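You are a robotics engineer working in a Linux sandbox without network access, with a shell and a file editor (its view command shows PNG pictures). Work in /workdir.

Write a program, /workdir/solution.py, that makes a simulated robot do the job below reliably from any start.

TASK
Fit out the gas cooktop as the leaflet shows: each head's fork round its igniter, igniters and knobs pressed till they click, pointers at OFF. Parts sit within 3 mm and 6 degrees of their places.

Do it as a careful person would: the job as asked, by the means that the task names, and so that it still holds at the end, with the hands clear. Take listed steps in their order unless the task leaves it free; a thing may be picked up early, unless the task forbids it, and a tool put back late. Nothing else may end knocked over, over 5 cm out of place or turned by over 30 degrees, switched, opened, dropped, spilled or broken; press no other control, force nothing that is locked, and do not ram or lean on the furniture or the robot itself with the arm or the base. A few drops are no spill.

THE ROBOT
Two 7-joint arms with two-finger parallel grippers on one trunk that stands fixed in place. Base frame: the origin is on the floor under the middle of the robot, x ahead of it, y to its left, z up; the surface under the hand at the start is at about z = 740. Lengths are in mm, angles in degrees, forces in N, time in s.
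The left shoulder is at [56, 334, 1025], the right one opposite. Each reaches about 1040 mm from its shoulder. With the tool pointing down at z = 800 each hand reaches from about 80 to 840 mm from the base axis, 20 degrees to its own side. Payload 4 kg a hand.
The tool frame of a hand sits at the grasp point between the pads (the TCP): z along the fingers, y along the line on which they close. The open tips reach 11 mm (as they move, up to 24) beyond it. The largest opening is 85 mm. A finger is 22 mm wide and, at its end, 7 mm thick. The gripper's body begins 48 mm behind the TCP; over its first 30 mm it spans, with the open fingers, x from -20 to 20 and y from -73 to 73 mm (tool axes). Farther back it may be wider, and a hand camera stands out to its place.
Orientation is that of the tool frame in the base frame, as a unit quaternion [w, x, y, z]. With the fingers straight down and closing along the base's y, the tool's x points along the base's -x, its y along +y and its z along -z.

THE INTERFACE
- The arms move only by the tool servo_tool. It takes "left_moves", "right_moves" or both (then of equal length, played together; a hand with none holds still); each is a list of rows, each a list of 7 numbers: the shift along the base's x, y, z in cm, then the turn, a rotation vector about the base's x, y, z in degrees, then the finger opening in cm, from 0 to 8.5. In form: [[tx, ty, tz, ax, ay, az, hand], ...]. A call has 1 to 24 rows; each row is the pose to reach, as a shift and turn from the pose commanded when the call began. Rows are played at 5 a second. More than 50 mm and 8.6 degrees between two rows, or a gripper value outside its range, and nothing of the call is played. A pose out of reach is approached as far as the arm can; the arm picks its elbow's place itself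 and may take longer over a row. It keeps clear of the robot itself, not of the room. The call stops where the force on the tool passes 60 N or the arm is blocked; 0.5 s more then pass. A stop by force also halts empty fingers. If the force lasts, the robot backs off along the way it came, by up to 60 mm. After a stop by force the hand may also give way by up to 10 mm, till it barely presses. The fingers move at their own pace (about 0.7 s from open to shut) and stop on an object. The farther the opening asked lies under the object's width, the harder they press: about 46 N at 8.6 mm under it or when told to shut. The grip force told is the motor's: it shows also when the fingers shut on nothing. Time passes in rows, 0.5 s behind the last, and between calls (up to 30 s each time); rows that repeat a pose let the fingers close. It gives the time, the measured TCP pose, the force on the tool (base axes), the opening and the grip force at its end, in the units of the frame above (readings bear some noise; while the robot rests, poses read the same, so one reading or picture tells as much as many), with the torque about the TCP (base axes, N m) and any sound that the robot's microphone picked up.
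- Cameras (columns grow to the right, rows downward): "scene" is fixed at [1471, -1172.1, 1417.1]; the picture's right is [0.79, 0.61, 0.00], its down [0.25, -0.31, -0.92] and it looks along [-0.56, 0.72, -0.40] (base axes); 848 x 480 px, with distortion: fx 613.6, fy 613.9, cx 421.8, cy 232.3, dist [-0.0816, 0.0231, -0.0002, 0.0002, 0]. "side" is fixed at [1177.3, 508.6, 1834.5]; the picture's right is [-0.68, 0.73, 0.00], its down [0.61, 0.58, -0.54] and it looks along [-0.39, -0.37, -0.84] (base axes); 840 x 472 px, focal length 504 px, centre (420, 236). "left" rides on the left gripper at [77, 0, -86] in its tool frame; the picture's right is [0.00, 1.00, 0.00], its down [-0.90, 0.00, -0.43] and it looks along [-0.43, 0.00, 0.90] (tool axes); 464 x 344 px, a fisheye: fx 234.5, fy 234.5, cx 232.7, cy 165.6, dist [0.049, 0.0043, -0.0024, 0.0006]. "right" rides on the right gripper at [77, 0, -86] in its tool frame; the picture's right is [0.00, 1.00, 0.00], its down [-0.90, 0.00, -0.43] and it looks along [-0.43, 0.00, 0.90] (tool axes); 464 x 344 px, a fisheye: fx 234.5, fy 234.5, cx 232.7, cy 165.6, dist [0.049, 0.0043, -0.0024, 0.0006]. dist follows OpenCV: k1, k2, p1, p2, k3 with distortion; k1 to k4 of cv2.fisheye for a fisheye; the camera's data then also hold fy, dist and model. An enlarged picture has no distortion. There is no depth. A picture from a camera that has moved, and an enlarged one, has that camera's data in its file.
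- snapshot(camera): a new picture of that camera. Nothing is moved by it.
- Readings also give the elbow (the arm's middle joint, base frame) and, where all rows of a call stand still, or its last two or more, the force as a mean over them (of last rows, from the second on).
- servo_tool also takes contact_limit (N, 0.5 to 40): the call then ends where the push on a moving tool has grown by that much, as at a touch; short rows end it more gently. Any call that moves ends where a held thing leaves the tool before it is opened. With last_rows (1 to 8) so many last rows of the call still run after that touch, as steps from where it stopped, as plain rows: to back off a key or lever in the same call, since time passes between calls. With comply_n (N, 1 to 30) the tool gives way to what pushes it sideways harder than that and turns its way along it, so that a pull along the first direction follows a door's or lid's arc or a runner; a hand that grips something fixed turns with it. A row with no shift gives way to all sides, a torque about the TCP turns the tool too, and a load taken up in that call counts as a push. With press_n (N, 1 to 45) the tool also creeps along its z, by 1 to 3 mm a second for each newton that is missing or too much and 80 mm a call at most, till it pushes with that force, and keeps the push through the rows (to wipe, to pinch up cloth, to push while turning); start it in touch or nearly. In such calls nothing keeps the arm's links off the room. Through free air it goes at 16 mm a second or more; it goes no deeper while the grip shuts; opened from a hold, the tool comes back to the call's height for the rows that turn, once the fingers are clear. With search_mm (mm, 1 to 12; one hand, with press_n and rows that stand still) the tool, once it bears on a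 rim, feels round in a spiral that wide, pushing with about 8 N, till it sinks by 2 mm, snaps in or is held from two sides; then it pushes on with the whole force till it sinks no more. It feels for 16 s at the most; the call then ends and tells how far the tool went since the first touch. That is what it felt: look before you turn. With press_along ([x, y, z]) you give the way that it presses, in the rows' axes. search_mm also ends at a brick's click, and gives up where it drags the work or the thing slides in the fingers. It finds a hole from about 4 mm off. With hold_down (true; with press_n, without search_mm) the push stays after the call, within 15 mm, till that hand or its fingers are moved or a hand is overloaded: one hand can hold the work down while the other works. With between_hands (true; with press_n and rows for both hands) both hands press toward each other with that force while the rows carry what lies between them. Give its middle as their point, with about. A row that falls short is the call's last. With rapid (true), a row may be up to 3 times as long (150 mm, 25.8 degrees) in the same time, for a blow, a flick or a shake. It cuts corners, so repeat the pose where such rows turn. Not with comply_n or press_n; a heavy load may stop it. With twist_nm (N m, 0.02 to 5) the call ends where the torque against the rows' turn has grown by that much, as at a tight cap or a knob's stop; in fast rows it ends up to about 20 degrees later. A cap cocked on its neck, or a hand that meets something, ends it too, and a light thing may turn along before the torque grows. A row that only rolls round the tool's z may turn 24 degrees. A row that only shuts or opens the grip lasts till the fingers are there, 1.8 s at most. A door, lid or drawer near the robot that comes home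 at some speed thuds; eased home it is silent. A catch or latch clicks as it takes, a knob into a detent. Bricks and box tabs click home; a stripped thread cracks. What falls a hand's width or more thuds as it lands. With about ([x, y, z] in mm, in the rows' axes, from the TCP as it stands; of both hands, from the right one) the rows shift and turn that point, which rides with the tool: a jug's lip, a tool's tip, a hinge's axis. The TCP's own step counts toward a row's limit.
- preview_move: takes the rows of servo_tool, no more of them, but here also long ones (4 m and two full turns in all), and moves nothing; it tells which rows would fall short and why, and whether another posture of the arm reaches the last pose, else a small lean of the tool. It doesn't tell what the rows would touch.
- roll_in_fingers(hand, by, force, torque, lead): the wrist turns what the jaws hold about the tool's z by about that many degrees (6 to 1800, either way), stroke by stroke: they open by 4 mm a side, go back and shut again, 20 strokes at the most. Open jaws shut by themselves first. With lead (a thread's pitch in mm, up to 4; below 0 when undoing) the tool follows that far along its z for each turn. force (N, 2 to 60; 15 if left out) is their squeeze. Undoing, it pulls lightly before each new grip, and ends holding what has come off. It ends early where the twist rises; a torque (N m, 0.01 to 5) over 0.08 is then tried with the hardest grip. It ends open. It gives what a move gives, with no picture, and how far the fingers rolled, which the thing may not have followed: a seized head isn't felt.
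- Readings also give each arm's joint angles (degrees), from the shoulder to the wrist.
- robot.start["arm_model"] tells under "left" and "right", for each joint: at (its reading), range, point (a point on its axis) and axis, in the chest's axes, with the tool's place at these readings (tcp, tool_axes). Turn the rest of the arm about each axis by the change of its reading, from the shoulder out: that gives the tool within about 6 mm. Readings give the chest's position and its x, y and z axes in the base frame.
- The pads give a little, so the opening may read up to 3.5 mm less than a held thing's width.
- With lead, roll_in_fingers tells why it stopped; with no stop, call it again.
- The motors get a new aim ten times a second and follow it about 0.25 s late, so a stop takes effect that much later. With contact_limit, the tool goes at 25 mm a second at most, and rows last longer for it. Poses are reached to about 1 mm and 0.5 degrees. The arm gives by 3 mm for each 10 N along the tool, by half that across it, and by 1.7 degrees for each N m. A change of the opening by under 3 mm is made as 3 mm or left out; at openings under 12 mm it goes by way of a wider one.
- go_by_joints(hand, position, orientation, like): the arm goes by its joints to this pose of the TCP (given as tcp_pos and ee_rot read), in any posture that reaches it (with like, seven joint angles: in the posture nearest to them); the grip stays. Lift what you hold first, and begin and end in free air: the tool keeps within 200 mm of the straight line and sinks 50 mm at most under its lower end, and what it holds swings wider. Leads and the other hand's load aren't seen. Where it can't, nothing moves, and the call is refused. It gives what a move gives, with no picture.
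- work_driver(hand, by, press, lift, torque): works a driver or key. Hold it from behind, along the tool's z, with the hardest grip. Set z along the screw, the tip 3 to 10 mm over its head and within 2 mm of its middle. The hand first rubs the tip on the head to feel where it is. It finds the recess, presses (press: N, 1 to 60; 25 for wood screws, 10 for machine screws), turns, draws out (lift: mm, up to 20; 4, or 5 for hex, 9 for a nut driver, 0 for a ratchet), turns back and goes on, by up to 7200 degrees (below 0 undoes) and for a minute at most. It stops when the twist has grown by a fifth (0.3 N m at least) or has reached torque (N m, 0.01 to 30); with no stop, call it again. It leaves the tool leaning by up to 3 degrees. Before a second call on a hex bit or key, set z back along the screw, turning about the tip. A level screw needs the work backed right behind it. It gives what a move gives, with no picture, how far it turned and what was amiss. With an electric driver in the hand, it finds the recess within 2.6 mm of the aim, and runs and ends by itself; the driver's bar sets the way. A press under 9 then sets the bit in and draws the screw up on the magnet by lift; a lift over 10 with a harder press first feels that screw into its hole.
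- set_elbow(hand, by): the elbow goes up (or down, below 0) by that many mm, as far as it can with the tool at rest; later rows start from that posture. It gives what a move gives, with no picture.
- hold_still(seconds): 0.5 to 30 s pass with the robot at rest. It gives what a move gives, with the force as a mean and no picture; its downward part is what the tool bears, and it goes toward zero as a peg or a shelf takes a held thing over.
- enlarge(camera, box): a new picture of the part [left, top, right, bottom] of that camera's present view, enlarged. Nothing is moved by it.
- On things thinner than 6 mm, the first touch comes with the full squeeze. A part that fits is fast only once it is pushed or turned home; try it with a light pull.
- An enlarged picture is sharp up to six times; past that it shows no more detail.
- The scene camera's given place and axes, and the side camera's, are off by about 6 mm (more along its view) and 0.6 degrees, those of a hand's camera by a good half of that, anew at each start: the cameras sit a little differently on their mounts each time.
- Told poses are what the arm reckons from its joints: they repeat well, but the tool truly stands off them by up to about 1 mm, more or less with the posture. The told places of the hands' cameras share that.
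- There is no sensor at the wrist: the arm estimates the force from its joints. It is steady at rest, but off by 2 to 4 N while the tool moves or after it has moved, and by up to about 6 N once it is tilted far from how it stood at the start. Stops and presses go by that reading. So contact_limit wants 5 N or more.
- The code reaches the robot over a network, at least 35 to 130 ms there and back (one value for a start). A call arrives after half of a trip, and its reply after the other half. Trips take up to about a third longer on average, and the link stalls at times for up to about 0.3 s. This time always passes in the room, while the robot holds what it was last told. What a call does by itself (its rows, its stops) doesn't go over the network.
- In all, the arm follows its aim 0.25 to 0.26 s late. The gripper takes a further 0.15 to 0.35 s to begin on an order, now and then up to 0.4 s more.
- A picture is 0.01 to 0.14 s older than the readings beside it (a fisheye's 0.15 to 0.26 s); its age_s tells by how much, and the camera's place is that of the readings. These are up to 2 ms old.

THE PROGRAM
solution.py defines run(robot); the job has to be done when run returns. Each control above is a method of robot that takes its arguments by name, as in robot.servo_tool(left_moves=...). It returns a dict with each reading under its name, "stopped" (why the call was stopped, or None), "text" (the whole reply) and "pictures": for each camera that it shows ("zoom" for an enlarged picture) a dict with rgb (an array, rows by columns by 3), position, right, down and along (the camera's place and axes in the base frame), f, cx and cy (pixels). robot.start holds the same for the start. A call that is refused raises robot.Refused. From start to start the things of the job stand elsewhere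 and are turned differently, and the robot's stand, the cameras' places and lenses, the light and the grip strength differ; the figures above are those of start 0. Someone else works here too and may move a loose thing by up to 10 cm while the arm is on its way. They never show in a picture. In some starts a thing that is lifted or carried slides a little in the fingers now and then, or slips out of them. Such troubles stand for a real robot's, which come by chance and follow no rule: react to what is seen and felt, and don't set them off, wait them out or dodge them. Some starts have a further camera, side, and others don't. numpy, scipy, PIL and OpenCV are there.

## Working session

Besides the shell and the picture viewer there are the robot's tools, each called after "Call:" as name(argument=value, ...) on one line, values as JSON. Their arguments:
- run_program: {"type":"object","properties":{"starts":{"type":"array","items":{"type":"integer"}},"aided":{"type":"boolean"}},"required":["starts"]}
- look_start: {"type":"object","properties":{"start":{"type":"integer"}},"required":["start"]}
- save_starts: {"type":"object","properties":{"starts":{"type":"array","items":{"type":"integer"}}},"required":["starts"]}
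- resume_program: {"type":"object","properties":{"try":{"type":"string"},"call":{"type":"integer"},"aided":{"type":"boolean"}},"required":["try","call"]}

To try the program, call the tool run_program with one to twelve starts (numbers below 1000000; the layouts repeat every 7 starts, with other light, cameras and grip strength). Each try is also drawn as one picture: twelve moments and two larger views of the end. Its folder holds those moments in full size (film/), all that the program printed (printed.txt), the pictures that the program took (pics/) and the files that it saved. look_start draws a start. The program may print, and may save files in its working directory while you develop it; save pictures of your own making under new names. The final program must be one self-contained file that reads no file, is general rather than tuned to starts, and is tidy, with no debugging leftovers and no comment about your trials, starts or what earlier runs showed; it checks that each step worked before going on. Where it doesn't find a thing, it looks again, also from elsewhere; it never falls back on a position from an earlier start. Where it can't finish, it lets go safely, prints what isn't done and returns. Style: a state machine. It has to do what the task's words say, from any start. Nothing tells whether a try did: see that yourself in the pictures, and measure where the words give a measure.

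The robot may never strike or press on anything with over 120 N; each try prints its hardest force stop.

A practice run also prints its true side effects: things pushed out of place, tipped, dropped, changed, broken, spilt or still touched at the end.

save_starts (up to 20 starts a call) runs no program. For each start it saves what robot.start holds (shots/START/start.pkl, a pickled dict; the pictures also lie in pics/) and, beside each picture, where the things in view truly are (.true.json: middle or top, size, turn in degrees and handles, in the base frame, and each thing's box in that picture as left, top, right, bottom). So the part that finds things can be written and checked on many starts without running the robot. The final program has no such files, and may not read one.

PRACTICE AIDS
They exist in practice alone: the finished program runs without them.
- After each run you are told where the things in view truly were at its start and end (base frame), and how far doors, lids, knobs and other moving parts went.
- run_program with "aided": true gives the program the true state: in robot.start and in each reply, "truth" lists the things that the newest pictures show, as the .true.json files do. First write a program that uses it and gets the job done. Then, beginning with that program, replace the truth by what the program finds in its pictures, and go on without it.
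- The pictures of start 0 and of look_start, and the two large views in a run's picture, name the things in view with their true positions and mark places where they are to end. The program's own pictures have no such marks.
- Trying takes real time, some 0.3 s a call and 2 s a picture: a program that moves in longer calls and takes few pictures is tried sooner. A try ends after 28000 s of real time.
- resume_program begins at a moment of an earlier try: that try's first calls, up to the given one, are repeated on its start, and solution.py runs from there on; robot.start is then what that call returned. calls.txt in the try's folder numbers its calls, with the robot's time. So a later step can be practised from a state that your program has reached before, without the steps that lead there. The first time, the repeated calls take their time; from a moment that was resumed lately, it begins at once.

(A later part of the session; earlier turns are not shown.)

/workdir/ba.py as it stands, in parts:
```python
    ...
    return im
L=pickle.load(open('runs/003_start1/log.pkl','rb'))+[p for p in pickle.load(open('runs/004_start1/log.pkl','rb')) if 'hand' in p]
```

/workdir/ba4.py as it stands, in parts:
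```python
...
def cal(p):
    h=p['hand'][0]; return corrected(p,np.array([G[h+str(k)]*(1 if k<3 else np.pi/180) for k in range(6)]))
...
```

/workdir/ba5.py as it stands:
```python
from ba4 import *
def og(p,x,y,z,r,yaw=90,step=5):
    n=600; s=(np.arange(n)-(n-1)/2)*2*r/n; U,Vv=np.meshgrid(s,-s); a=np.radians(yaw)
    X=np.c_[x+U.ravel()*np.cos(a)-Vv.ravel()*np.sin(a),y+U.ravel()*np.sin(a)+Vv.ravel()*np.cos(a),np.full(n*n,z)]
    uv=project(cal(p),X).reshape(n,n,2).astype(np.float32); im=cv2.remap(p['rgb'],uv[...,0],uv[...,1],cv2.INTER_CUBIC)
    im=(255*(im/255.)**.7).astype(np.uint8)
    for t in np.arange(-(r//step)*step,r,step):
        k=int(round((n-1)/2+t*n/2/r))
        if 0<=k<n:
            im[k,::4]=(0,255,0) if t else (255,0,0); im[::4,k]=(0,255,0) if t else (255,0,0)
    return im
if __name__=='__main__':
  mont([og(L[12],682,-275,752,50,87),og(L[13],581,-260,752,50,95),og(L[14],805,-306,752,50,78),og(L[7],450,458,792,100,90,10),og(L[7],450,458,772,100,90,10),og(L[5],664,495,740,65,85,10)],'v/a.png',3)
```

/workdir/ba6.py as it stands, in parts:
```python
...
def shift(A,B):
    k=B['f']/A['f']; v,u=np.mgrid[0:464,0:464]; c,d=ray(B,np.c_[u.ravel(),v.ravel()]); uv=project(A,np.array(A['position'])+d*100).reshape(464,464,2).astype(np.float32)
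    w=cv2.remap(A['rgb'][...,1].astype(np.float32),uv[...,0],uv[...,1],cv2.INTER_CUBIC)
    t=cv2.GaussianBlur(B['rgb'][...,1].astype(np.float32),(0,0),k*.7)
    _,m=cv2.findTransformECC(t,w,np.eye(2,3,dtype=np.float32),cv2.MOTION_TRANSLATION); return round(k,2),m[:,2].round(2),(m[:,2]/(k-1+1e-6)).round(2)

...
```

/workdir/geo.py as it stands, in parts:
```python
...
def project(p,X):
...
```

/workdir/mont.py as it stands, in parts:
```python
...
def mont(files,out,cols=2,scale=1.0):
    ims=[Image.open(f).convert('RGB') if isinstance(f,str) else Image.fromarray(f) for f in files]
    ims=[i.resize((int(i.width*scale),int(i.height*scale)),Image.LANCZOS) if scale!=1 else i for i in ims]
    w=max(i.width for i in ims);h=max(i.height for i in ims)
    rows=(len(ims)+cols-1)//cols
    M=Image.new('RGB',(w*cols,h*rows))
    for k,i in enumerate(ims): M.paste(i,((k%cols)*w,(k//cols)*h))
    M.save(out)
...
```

```bash
cd /workdir; R=runs/006_start1; grep -v '^\(zoom\|ik\|   err\)' $R/printed.txt | sed 's/stop None \[\]//; s/^servo//; s/q \[[^]]*\]//; s/\[.stopped., .text.*pictures.\]//; s/\[-0.001, 1.0.*//; s/real.*//' | cut -c1-190 | sed -n '12,62p'; python3 -c "
import pickle; from mont import mont
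L=pickle.load(open('$R/log.pkl','rb'))
mont([p['rgb'] for p in L],'v/a.png',5,0.7)"
```

```text
 left 0 still t 33.6 pos [501.0, 118.4, 844.1] F [-0.6, -0.8, 1.2] M [0.22, -0.19, 0.18] w 12.6 39.0   
 left 2 {} t 34.6 pos [501.9, 117.8, 837.2] F [-1.4, -1.2, 0.4] M [0.32, -0.37, 0.28] w 12.6 38.5   
 left 9 {'contact_limit': 6} t 36.1 pos [502.5, 118.3, 834.3] F [-1.2, -1.3, 0.8] M [0.31, -0.36, 0.27] w 12.6 39.3  stop stopped in row 4 (left hand): the force on the tool changed by as mu
TEXT ["stopped in row 4 (left hand): the force on the tool changed by as much as was asked; the commanded pose now lies on the row's line, as far along as the tool got"]  [0.03, 0.97, -0.171
seated z would be 826.20196263307
 left 3 {} t 37.2 pos [502.1, 118.2, 834.3] F [-0.9, 0.6, 3.9] M [0.35, -0.38, 0.27] w 12.6 38.4   
TEXT []  [0.029, 0.97, -0.171, 0.173] 
 left 3 {} t 38.4 pos [501.7, 118.8, 833.5] F [-2.1, 0.9, 7.1] M [0.37, -0.29, 0.29] w 12.6 39.1   
TEXT []  [0.029, 0.97, -0.171, 0.172] 
 left 3 {} t 39.5 pos [501.7, 118.7, 833.5] F [-3.1, 2.1, 10.3] M [0.43, -0.28, 0.3] w 12.6 38.7   
TEXT []  [0.028, 0.97, -0.171, 0.173] 
 left 3 {} t 40.7 pos [501.9, 119.5, 827.3] F [-0.8, 2.6, 4.5] M [0.17, -0.34, 0.14] w 12.6 38.5   
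TEXT ['heard: snap']  [0.03, 0.97, -0.169, 0.171] 
 left 3 {} t 41.8 pos [501.9, 119.5, 827.2] F [-1.7, 2.5, 7.0] M [0.15, -0.41, 0.16] w 12.6 38.5   
TEXT []  [0.03, 0.97, -0.168, 0.173] 
 left 3 {} t 43.0 pos [501.8, 119.5, 827.2] F [-3.0, 3.1, 11.5] M [0.19, -0.35, 0.18] w 12.6 38.9   
TEXT []  [0.03, 0.97, -0.168, 0.174] 
 left 3 {} t 44.1 pos [501.8, 119.5, 827.2] F [-4.1, 3.8, 15.3] M [0.2, -0.36, 0.14] w 12.6 38.6   
TEXT []  [0.029, 0.97, -0.168, 0.174] 
 left 3 {} t 45.3 pos [501.7, 119.5, 827.2] F [-5.3, 4.3, 19.0] M [0.23, -0.36, 0.15] w 12.6 38.4   
TEXT []  [0.029, 0.97, -0.168, 0.175] 
 left 3 {} t 46.5 pos [501.7, 119.5, 827.2] F [-6.3, 5.0, 22.7] M [0.27, -0.34, 0.15] w 12.6 38.9   
TEXT []  [0.029, 0.969, -0.169, 0.176] 
 left 3 {} t 47.6 pos [501.7, 119.5, 827.1] F [-7.6, 5.7, 26.5] M [0.28, -0.35, 0.15] w 12.6 39.0   
TEXT []  [0.028, 0.969, -0.169, 0.178] 
 left 3 {} t 48.8 pos [501.7, 119.5, 826.8] F [-8.5, 6.5, 29.6] M [0.28, -0.34, 0.15] w 12.6 38.6   
TEXT []  [0.028, 0.969, -0.169, 0.178] 
 left 3 {} t 49.9 pos [502.2, 119.2, 825.7] F [-8.9, 6.7, 29.8] M [0.25, -0.39, 0.2] w 12.6 38.8   
TEXT []  [0.029, 0.969, -0.169, 0.178] 
 left 3 {} t 51.1 pos [502.7, 119.3, 824.4] F [-7.8, 6.7, 30.7] M [0.26, -0.47, 0.2] w 12.6 38.9   
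TEXT []  [0.029, 0.969, -0.168, 0.18] 
 left 3 {} t 52.2 pos [502.7, 119.0, 823.8] F [-8.1, 7.1, 33.7] M [0.28, -0.46, 0.23] w 12.6 38.6   
TEXT []  [0.029, 0.969, -0.168, 0.181] 
 left 0 still t 53.3 pos [502.7, 119.0, 823.8] F [-8.1, 6.7, 33.7] M [0.34, -0.45, 0.22] w 12.6 39.0   
 left 1 {} t 55.4 pos [502.7, 119.0, 823.8] F [-1.1, -0.9, 0.0] M [0.17, -0.46, 0.2] w 30.0 0.0   
TEXT []  [0.029, 0.969, -0.169, 0.18] 
 left 0 still t 56.4 pos [502.7, 119.1, 823.8] F [-1.1, -0.8, 0.2] M [0.16, -0.43, 0.19] w 30.0 0.1   
 left 4 {} t 57.8 pos [499.8, 116.7, 897.0] F [0.2, -0.4, 0.4] M [0.03, -0.11, 0.16] w 30.0 0.1   
 left 0 still t 58.8 pos [499.8, 116.6, 896.5] F [0.3, -0.3, 0.5] M [0.03, -0.1, 0.15] w 30.0 0.0   
 left 0 joints t 61.8 pos [778.8, 275.4, 885.9] F [-0.5, -0.9, -0.3] M [0.07, -0.21, 0.12] w 30.0 0.1   
 left 4 {} t 63.3 pos [778.4, 274.2, 797.3] F [-0.1, -1.5, 0.1] M [0.27, -0.21, 0.29] w 30.0 0.1   
 left 3 {'contact_limit': 8} t 64.5 pos [778.7, 275.3, 787.2] F [-0.8, -2.0, -0.2] M [0.39, -0.28, 0.16] w 30.0 0.1   
 left 1 {} t 65.8 pos [779.4, 275.4, 787.7] F [-0.3, -2.0, -0.5] M [0.34, -0.21, 0.16] w 12.6 39.3   
 left 5 {} t 67.4 pos [779.0, 275.1, 807.0] F [-0.3, -0.9, 0.1] M [0.03, -0.13, 0.06] w 12.6 39.6   
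 left 4 {} t 68.7 pos [778.3, 274.7, 907.0] F [-0.4, -0.7, 0.0] M [0.05, -0.16, 0.07] w 12.6 39.0   
 left 0 joints t 70.0 pos [707.0, 119.7, 914.6] F [-0.3, -0.8, -0.1] M [0.12, -0.14, 0.14] w 12.6 39.2   
 left 3 {} t 71.1 pos [706.9, 119.2, 844.0] F [-0.7, -0.8, 1.0] M [0.12, -0.1, 0.06] w 12.6 38.9   
 left 0 still t 72.2 pos [706.9, 119.4, 844.2] F [-0.8, -0.9, 0.9] M [0.14, -0.1, 0.05] w 12.6 39.1   
 left 2 {} t 73.2 pos [707.4, 119.0, 836.7] F [-1.0, -0.6, 0.5] M [0.05, -0.09, 0.1] w 12.6 39.1   
 left 9 {'contact_limit': 6} t 74.9 pos [707.5, 119.3, 834.1] F [-0.7, -0.9, 1.8] M [0.19, 0.05, 0.1] w 12.6 38.7  stop stopped in row 6 (left hand): the force on the tool changed by as much
TEXT ["stopped in row 6 (left hand): the force on the tool changed by as much as was asked; the commanded pose now lies on the row's line, as far along as the tool got"]  [0.027, 0.97, -0.17
```

View /workdir/v/a.png

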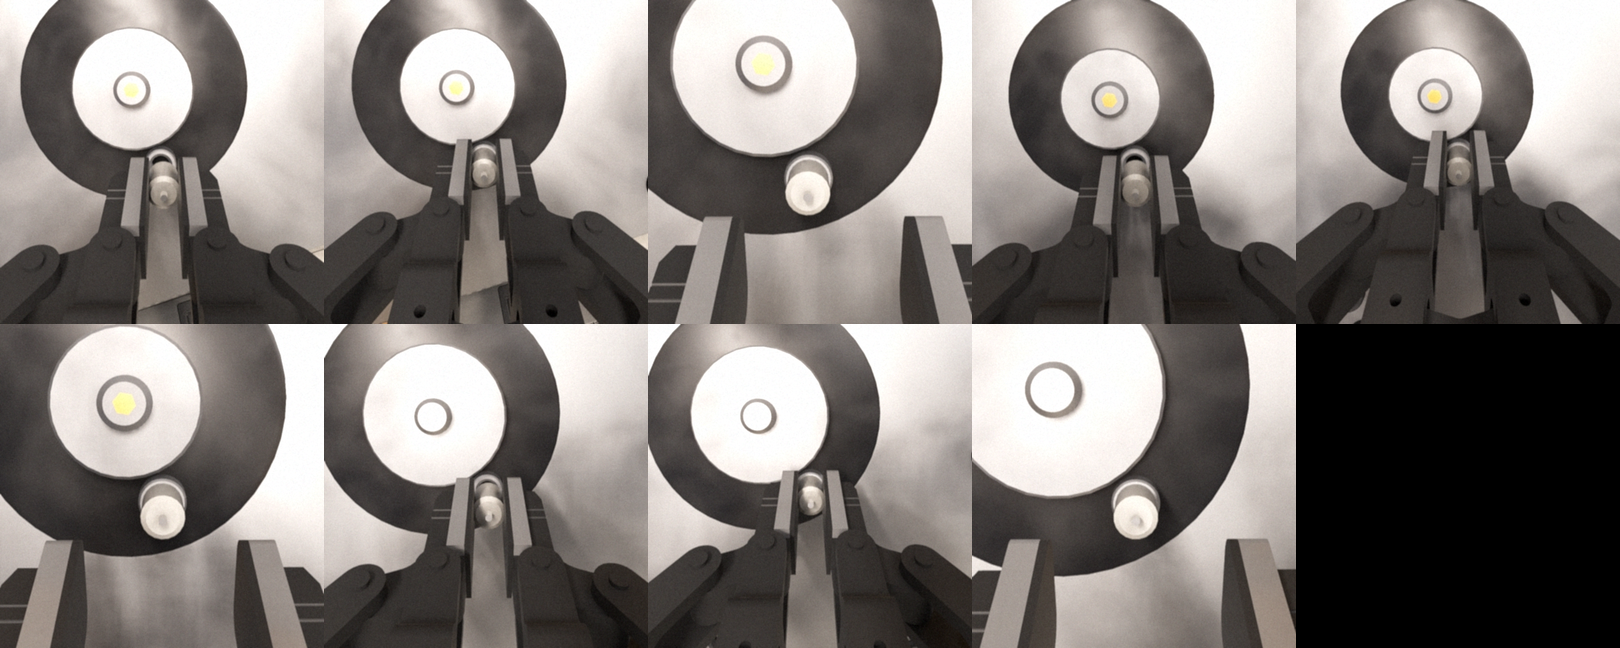

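```bash
cd /workdir; R=runs/006_start1; grep -v '^\(zoom\|ik\|   err\)' $R/printed.txt | sed 's/stop None \[\]//; s/^servo//; s/q \[[^]]*\]//; s/\[.stopped., .text.*pictures.\]//; s/\[-0.001, 1.0.*//; s/real.*//' | cut -c1-220 | sed -n '63,74p'
```

```text
seated z would be 826.1793230006535
 left 10 {'press_n': 10, 'press_along': [0, 0, -1]} t 77.4 pos [707.4, 119.4, 834.0] F [-4.3, 0.7, 9.3] M [0.2, 0.13, 0.11] w 12.6 39.1   
TEXT []  [0.027, 0.969, -0.171, 0.174] 
 left 10 {'press_n': 20, 'press_along': [0, 0, -1]} t 80.0 pos [709.3, 118.5, 833.8] F [-7.9, 1.2, 19.9] M [0.29, 0.14, 0.11] w 12.6 38.9   
TEXT []  [0.027, 0.969, -0.171, 0.179] 
 left 10 {'press_n': 30, 'press_along': [0, 0, -1]} t 82.5 pos [710.1, 118.0, 822.6] F [-10.3, 1.6, 29.8] M [0.28, 0.11, 0.11] w 12.6 38.8   
TEXT ['heard: snap']  [0.028, 0.968, -0.171, 0.183] 
 left 0 still t 83.6 pos [710.1, 118.0, 822.5] F [-10.1, 1.8, 29.6] M [0.26, 0.11, 0.12] w 12.6 38.8   
 left 1 {} t 85.7 pos [710.0, 118.2, 822.4] F [-0.7, -1.0, 0.0] M [0.16, -0.1, 0.1] w 29.6 0.0   
TEXT []  [0.03, 0.968, -0.17, 0.183] 
 left 0 still t 86.7 pos [710.1, 118.2, 822.5] F [-0.6, -1.1, 0.0] M [0.17, -0.11, 0.11] w 29.6 0.0   
 left 4 {} t 88.1 pos [705.1, 120.8, 890.6] F [-0.7, -1.7, -0.5] M [0.23, -0.24, 0.08] w 29.6 0.0   
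```

```bash
cd /workdir; cat > ba7.py <<'E'
from ba5 import *
S=[p for p in pickle.load(open('runs/004_start1/log.pkl','rb')) if p['name']=='scene']
def plane(q,O,U,V,ur,vr,sc,step=5):
    u=np.arange(ur[0],ur[1],1/sc); v=np.arange(vr[1],vr[0],-1/sc); A,B=np.meshgrid(u,v)
    X=np.array(O,float)+A.reshape(-1,1)*U+B.reshape(-1,1)*np.array(V); uv=project(q,X).reshape(*A.shape,2).astype(np.float32)
    im=cv2.remap(q['rgb'],uv[...,0],uv[...,1],cv2.INTER_CUBIC); im=(255*(im/255.)**.55).astype(np.uint8)
    for t in range(-200,200,step):
        k=int(round((t-ur[0])*sc)); j=int(round((vr[1]-t)*sc))
        if 0<=k<im.shape[1]: im[::5,k]=(0,255,0) if t%(2*step) else (255,0,0); (t%(2*step)==0) and cv2.putText(im,str(t),(k+2,12),0,.4,(0,0,255))
        if 0<=j<im.shape[0]: im[j,::5]=(0,255,0) if t%(2*step) else (255,0,0); (t%(2*step)==0) and cv2.putText(im,str(t),(2,j-2),0,.4,(0,0,255))
    return im
def D(a): return np.array([np.cos(np.radians(a)),np.sin(np.radians(a)),0])
def shifted(p,X,uv):
    q=dict(p); c,d=ray(p,uv); X=np.array(X,float); q['position']=X-d[0]*((X-c)@d[0]); return q
if __name__=='__main__':
  C=np.array([769,-488,740.]); ex,ey=D(79),D(-11)
  tip=C+ex*25.5+ey*3.75+[0,0,52]; q=shifted(S[1],tip,(471,211))
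  a=plane(q,C+ey*3.75,ex,[0,0,1],(-100,100),(15,60),8); b=plane(q,C+ey*90.5,ex,[0,0,1],(-100,100),(-5,60),8)
  c=plane(cal(L[22]),[664,495,740],D(85),D(175),(-65,65),(-65,65),6); d=plane(cal(L[6]),[664,495,740],D(85),D(175),(-65,65),(-65,65),6)
  cv2.imwrite('v/a.png',np.vstack([a,b,np.hstack([c,d,np.zeros((780,40,3),np.uint8)])])[...,::-1])
E
python3 ba7.py
```

```text
(no output)
```

View /workdir/v/a.png

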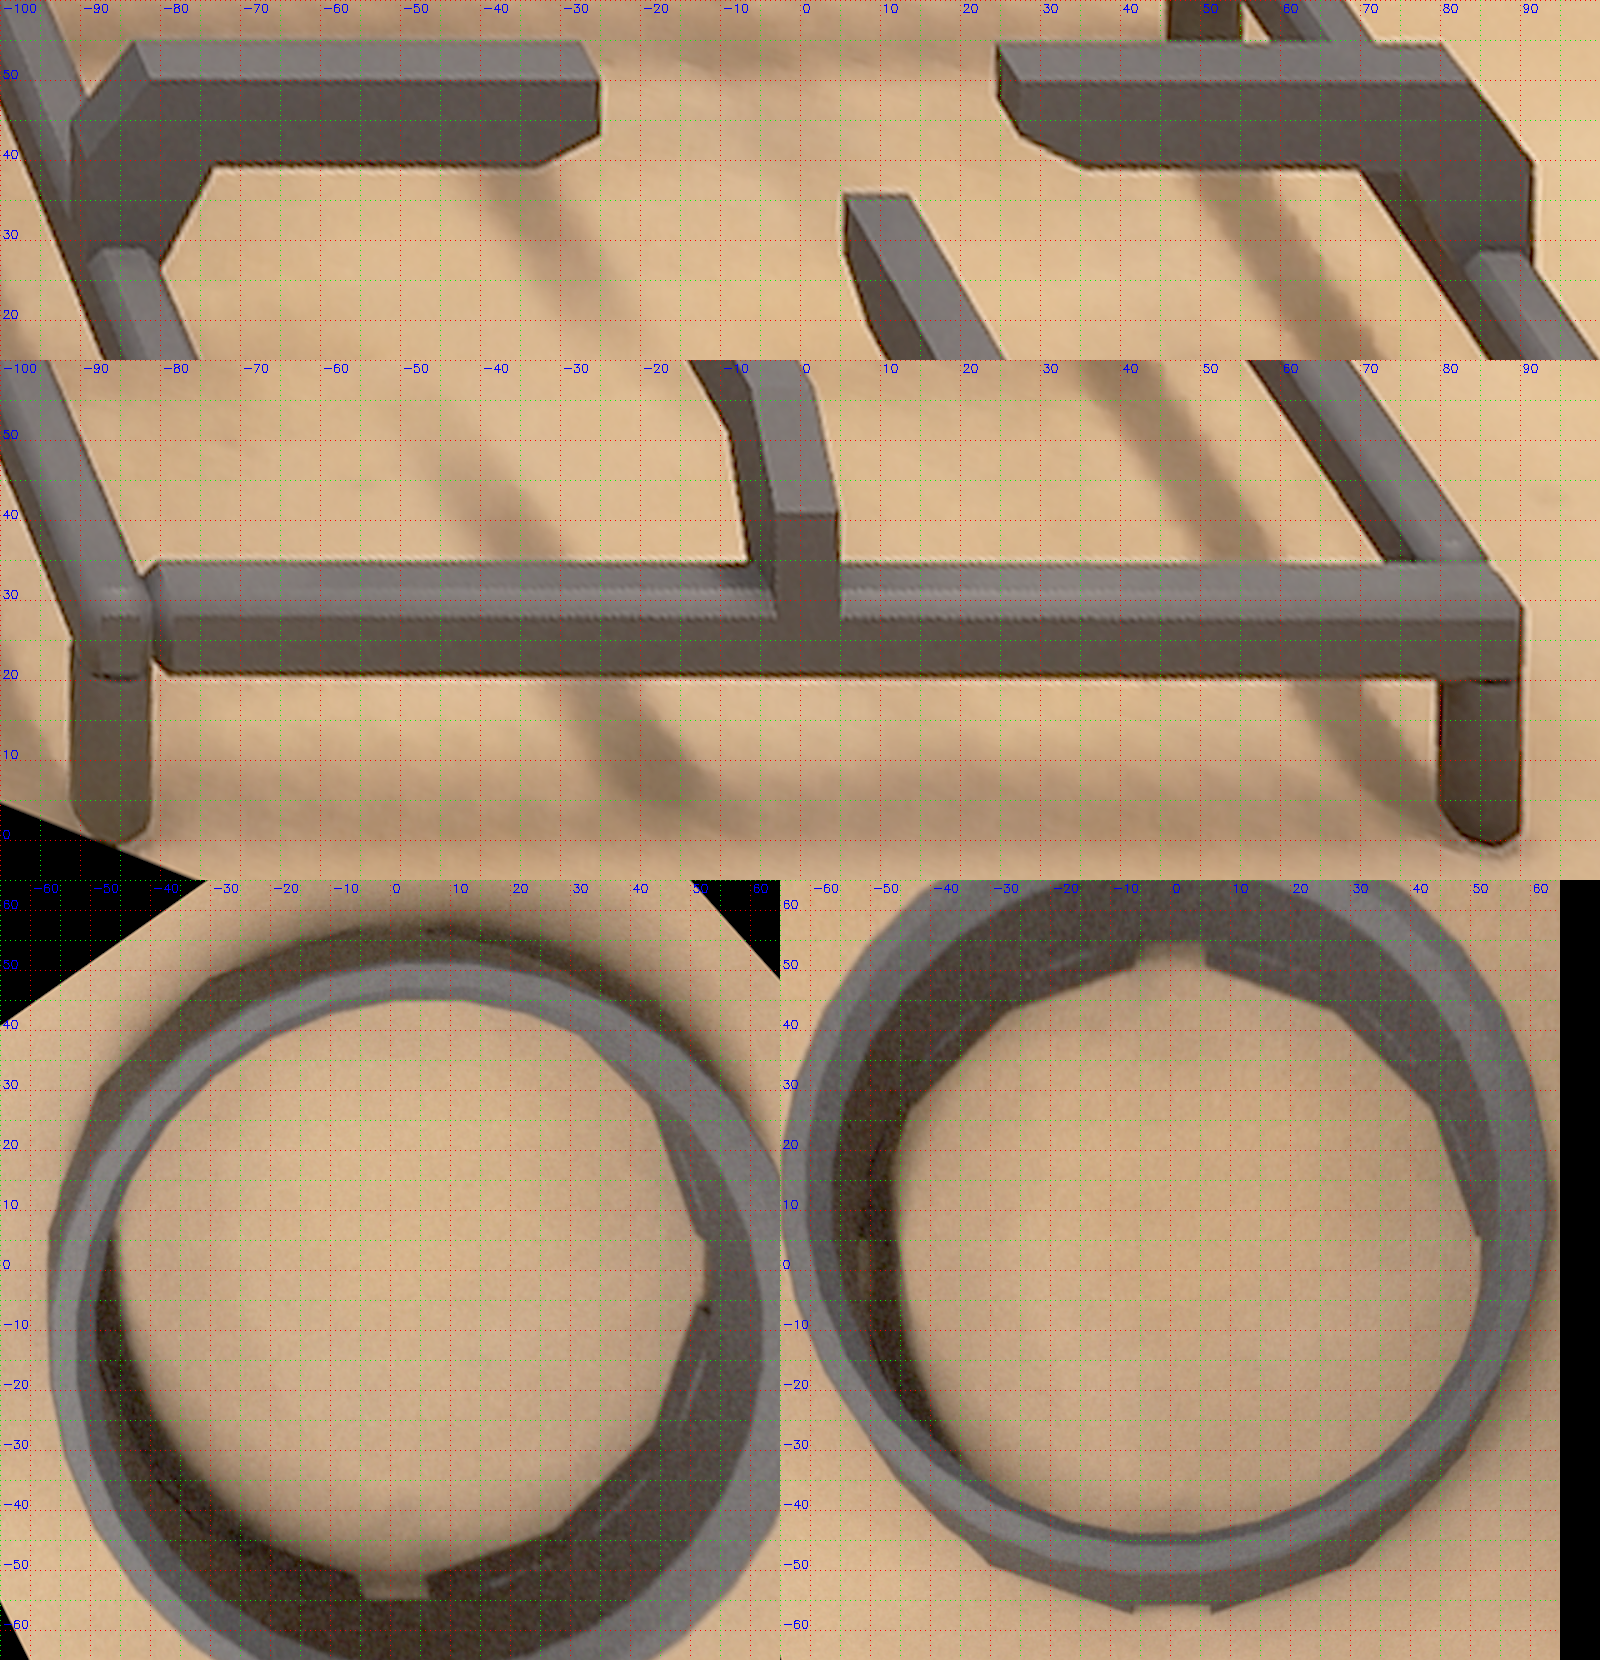

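```bash
cd /workdir && ls -la && cat lib0.py && cat geo.py mont.py truth.py
```

```text
total 108
drwxr-xr-x  7 agent agent 4096 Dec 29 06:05 .
drwxr-xr-x 22 root  root  4096 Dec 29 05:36 ..
-rw-r--r--  1 agent agent 1773 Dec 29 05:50 G.pkl
-rw-r--r--  1 agent agent 3588 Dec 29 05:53 G2.pkl
-rw-r--r--  1 agent agent 1793 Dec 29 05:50 ba.py
-rw-r--r--  1 agent agent  710 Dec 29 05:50 ba1.py
-rw-r--r--  1 agent agent 3394 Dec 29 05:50 ba2.py
-rw-r--r--  1 agent agent  746 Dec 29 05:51 ba3.py
-rw-r--r--  1 agent agent 2530 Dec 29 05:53 ba4.py
-rw-r--r--  1 agent agent  851 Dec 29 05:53 ba5.py
-rw-r--r--  1 agent agent 1619 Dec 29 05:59 ba6.py
-rw-r--r--  1 agent agent 1537 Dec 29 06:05 ba7.py
-rw-r--r--  1 agent agent 2076 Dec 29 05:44 geo.py
-rw-r--r--  1 agent agent 1413 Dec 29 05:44 kin.py
-rw-r--r--  1 agent agent 5631 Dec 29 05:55 lib0.py
-rw-r--r--  1 agent agent  602 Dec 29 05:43 mont.py
drwxr-xr-x  2 agent agent 4096 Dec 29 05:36 pics
drwxr-xr-x  7 agent agent 4096 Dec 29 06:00 runs
drwxr-xr-x 16 agent agent 4096 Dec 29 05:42 shots
-rw-r--r--  1 agent agent 7704 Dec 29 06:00 solution.py
drwxr-xr-x  3 agent agent 4096 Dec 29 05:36 start0
-rw-r--r--  1 agent agent 6109 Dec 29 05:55 t.py
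-rw-r--r--  1 agent agent  567 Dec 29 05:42 truth.py
drwxr-xr-x  2 agent agent 4096 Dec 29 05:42 v
import numpy as np, cv2, time, pickle
from scipy.spatial.transform import Rotation as Rot
def tool(head,tilt):
    h,t=np.radians([head,tilt])
    z=np.array([np.sin(t)*np.cos(h),np.sin(t)*np.sin(h),-np.cos(t)]); x=np.array([np.cos(t)*np.cos(h),np.cos(t)*np.sin(h),np.sin(t)])
    return np.stack([x,np.cross(z,x),z],1)
def cam_of(p):
    R=np.array([p['right'],p['down'],p['along']],float)
    u,_,vt=np.linalg.svd(R); return u@vt,np.array(p['position'],float)
def fish(q):
    k=[0.049,0.0043,-0.0024,0.0006]
    r=np.hypot(q[:,0],q[:,1]); th=np.arctan2(r,q[:,2])
    d=th*(1+k[0]*th**2+k[1]*th**4+k[2]*th**6+k[3]*th**8)/np.maximum(r,1e-9)
    return np.c_[234.5*q[:,0]*d+232.7,234.5*q[:,1]*d+165.6]
class Rig:
    def __init__(s,robot):
        s.r=robot; s.last=robot.start; s.open={'left':8.5,'right':8.5}; s.n=0; s.log=[]
    def pose(s,h):
        q=s.last[h+'_ee_rot']; return np.array(s.last[h+'_tcp_pos']),Rot.from_quat([q[1],q[2],q[3],q[0]]).as_matrix()
    def call(s,h,rows,verbose=False,**kw):
        t=time.time()
        r=s.r.servo_tool(**{h+'_moves':[[float(v) for v in row] for row in rows]},**kw); s.last=r
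        s.say(h,rows,kw,r,t)
        if verbose: print(r["text"], list(r))
        return r
    def say(s,h,rows,kw,r,t,verbose=False):
        print("servo",h,len(rows),kw,'t',r['t'],'pos',r[h+'_tcp_pos'],'F',r[h+'_ft_force'],'M',r[h+'_moment'],'w',r[h+'_gripper_width'],r[h+'_grip_force'],'q',r[h+'_joint angles'],'stop',r['stopped'],list(r.get('pictures',{})),'real %.1f'%(time.time()-t))
        if verbose: print(r['text'], list(r))
        return r
    def roll(s,h,deg):
        n=int(np.ceil(abs(deg)/20)); z=s.pose(h)[1][:,2]
        s.call(h,[[0,0,0,*(z*deg*(i+1)/n),s.open[h]] for i in range(n)])
    def goto(s,h,p,R,step=40,**kw):
        p0,R0=s.pose(h); d=np.array(p,float)-p0; w=Rot.from_matrix(R@R0.T).as_rotvec(degrees=True)
        n=int(max(1,np.ceil(np.linalg.norm(d)/step),np.ceil(np.linalg.norm(w)/8)))
        while n>0:
            m=min(n,23)
            rows=[[*(d*(i+1)/n/10),*(w*(i+1)/n),s.open[h]] for i in range(m)]
            if m==n and 'contact_limit' not in kw: rows.append(rows[-1])
            r=s.call(h,rows,**kw); d=d*(1-m/n); w=w*(1-m/n); n-=m
        p1,R1=s.pose(h); print('   err',(p1-p).round(2),Rot.from_matrix(R1@R.T).as_rotvec(degrees=True).round(2))
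        return r
    def grip(s,h,mm):
        s.open[h]=mm/10; return s.call(h,[[0,0,0,0,0,0,mm/10]])
    def flip(s,h):
        p,R=s.pose(h); s.goto(h,[p[0]+60,p[1],max(p[2],1080)],R)
        q7=s.last[h+'_joint angles'][6]; sg=1 if h=='left' else -1
        s.roll(h,-180*sg*np.sign(q7))
    def cam(s,h):
        p,R=s.pose(h); Rc=np.array([[0,1,0],[-0.902,0,-0.4316],[-0.4316,0,0.902]])@R.T
        return Rc,p+R@np.array([77,0,-85.5])
    def zoom(s,h,X,rad,name=None):
        Rc,c=s.cam(h); q=Rc@(np.array(X,float)-c); uv=fish(q[None])[0]; r=234.5*rad/np.linalg.norm(q)
        box=[int(max(0,uv[0]-r)),int(max(0,uv[1]-r)),int(min(464,uv[0]+r)),int(min(344,uv[1]+r))]
        t=time.time(); o=s.r.enlarge(camera=h,box=box); p=o['pictures']['zoom']
        print('zoom',name,box,p['f'],p['cx'],p['cy'],p['rgb'].shape,'real %.1f'%(time.time()-t))
        p=dict(p); p['tcp']=s.pose(h); p['hand']=h; p['name']=name; s.log.append(p); return p
    def view(s,h,X,head,tilt,dist):
        R=tool(head,tilt); a=R@np.array([-0.28,0,0.96]); c=np.array(X,float)-a*dist
        s.goto(h,c-R@np.array([77,0,-85.5]),R)
    def save(s): pickle.dump(s.log,open('log.pkl','wb'))
def truth(robot):
    out={}
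    for t in robot.start['truth']['things'] if isinstance(robot.start['truth'],dict) else robot.start['truth']:
        out.setdefault(t['name'],[]).append(t)
    return out
def unit(v): return v/np.linalg.norm(v)
def turn(v): return Rot.from_rotvec(v).as_matrix()
class Chain:
    def __init__(s,m,chest,side):
        s.at=np.radians(m['at']); s.rng=np.radians(m['range']); s.P=np.array(m['point'])+chest; s.A=np.array([unit(np.array(a)) for a in m['axis']])
        s.tcp=np.array(m['tcp'])+chest; s.R=np.array(m['tool_axes']).T; s.side=side
    def fk(s,q):
        R=np.eye(3); t=np.zeros(3); P=[]; A=[]; Rs=Rot.from_rotvec(s.A*(q-s.at)[:,None]).as_matrix()
        for i in range(7):
            P.append(R@s.P[i]+t); A.append(R@s.A[i]); t=t+R@(s.P[i]-Rs[i]@s.P[i]); R=R@Rs[i]
        return R@s.tcp+t,R@s.R,np.array(P),np.array(A)
    def ik(s,p,R,swivel=15):
        w=p-309.5*R[:,2]; sh=s.P[1]; u=unit(w-sh); out=unit(np.cross([0,0,1.],u)); up=np.cross(u,out)
        a=np.radians(swivel)*s.side; n=np.cos(a)*out-np.sin(a)*up
        q=np.radians([-s.side*np.degrees(np.arctan2(u[1],u[0])),35,0,80,0,60,0])
        for it in range(60):
            t,B,P,A=s.fk(q); e=np.r_[p-t,300*Rot.from_matrix(R@B.T).as_rotvec(),-(P[3]-sh)@n]
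            if np.abs(e).max()<.05: break
            J=np.vstack([np.cross(A,t-P).T,300*A.T,np.r_[np.cross(A[:3],P[3]-P[:3])@n,0,0,0,0]])
            d=np.linalg.solve(J.T@J+25*np.eye(7),J.T@e); q=q+d*min(1,.5/np.abs(d).max())
        q=(q+np.pi)%(2*np.pi)-np.pi
        return np.degrees(q),np.abs(e).max()
def jgo(g,h,p,R,swivel=15):
    c=Chain(g.r.start['arm_model'][h],np.array(g.r.start['chest position']),1 if h=='left' else -1)
    q,e=c.ik(np.array(p,float),R,swivel); x=Rot.from_matrix(R).as_quat(); t=time.time()
    r=g.r.go_by_joints(hand=h,position=[float(v) for v in p],orientation=[float(x[3]),*map(float,x[:3])],like=[float(v) for v in q]); g.last=r
    print('ik',q.round(0),round(e,2)); g.say(h,[],'joints',r,t); p1,R1=g.pose(h); print('   err',(p1-p).round(2),Rot.from_matrix(R1@R.T).as_rotvec(degrees=True).round(2),r[h+'_elbow']); return r
import numpy as np, cv2, pickle, json
from scipy.spatial.transform import Rotation as Rot
def cam_of(p):
    R=np.array([p['right'],p['down'],p['along']],float)
    u,_,vt=np.linalg.svd(R); R=u@vt
    return R,np.array(p['position'],float)
def project(p,X):
    R,c=cam_of(p); q=(np.atleast_2d(X)-c)@R.T
    f=p['f']; fy=p.get('fy',f)
    if p.get('model')=='fisheye':
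        r=np.hypot(q[:,0],q[:,1]); th=np.arctan2(r,q[:,2]); k=p['dist']
        d=th*(1+k[0]*th**2+k[1]*th**4+k[2]*th**6+k[3]*th**8)
        x=q[:,0]/np.maximum(r,1e-9)*d; y=q[:,1]/np.maximum(r,1e-9)*d
    else:
        x=q[:,0]/q[:,2]; y=q[:,1]/q[:,2]
        if p.get('model')=='radial':
            k=p['dist']; r2=x*x+y*y; s=1+k[0]*r2+k[1]*r2**2+k[4]*r2**3
            x,y=x*s+2*k[2]*x*y+k[3]*(r2+2*x*x), y*s+k[2]*(r2+2*y*y)+2*k[3]*x*y
    return np.stack([f*x+p['cx'],fy*y+p['cy']],1)
def ray(p,uv):
    R,c=cam_of(p); uv=np.atleast_2d(np.array(uv,float))
    f=p['f']; fy=p.get('fy',f)
    K=np.array([[f,0,p['cx']],[0,fy,p['cy']],[0,0,1.]])
    if p.get('model')=='fisheye':
        n=cv2.fisheye.undistortPoints(uv[:,None],K,np.array(p['dist'],float))[:,0]
    elif p.get('model')=='radial':
        n=cv2.undistortPoints(uv[:,None],K,np.array(p['dist'],float))[:,0]
    else: n=(uv-[p['cx'],p['cy']])/[f,fy]
    d=np.c_[n,np.ones(len(n))]@R
    return c,d/np.linalg.norm(d,axis=1,keepdims=True)
def onz(p,uv,z):
    c,d=ray(p,uv); return c+d*((z-c[2])/d[:,2])[:,None]
def loadpic(stem):
    from PIL import Image
    p=json.load(open(stem+'.json')); p['rgb']=np.array(Image.open(stem+'.png').convert('RGB')); return p
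def tri(obs):
    A=np.zeros((3,3));b=np.zeros(3)
    for p,uv in obs:
        c,d=ray(p,uv); d=d[0]; M=np.eye(3)-np.outer(d,d); A+=M; b+=M@c
    return np.linalg.solve(A,b)
def ortho(p,x0,x1,y0,y1,z,res):
    xs=np.arange(x0,x1,res); ys=np.arange(y0,y1,res)
    X,Y=np.meshgrid(xs,ys,indexing='ij')
    uv=project(p,np.c_[X.ravel(),Y.ravel(),np.full(X.size,z)]).astype(np.float32)
    return cv2.remap(p['rgb'],uv[:,0].reshape(X.shape),uv[:,1].reshape(X.shape),cv2.INTER_LINEAR)
import sys, numpy as np
from PIL import Image
def mont(files,out,cols=2,scale=1.0):
    ims=[Image.open(f).convert('RGB') if isinstance(f,str) else Image.fromarray(f) for f in files]
    ims=[i.resize((int(i.width*scale),int(i.height*scale)),Image.LANCZOS) if scale!=1 else i for i in ims]
    w=max(i.width for i in ims);h=max(i.height for i in ims)
    rows=(len(ims)+cols-1)//cols
    M=Image.new('RGB',(w*cols,h*rows))
    for k,i in enumerate(ims): M.paste(i,((k%cols)*w,(k//cols)*h))
    M.save(out)
if __name__=='__main__':
    mont(sys.argv[4:],sys.argv[1],int(sys.argv[2]),float(sys.argv[3]))
import json,glob,sys
def things(s):
    out=[]
    for f in sorted(glob.glob(f'/workdir/shots/{s}/pics/*.true.json')):
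        for t in json.load(open(f))['things']:
            if not any(o['name']==t['name'] and o['centre']==t['centre'] for o in out): out.append(t)
    return out
if __name__=='__main__':
    for s in sys.argv[1:]:
        print('start',s)
        for t in sorted(things(s),key=lambda t:t['name']): print('  ',t['name'],t['centre'],t['size'],t['yaw'],{k:v for k,v in t.items() if k not in('name','centre','size','yaw','tilt','foot_top_z','box')})
```

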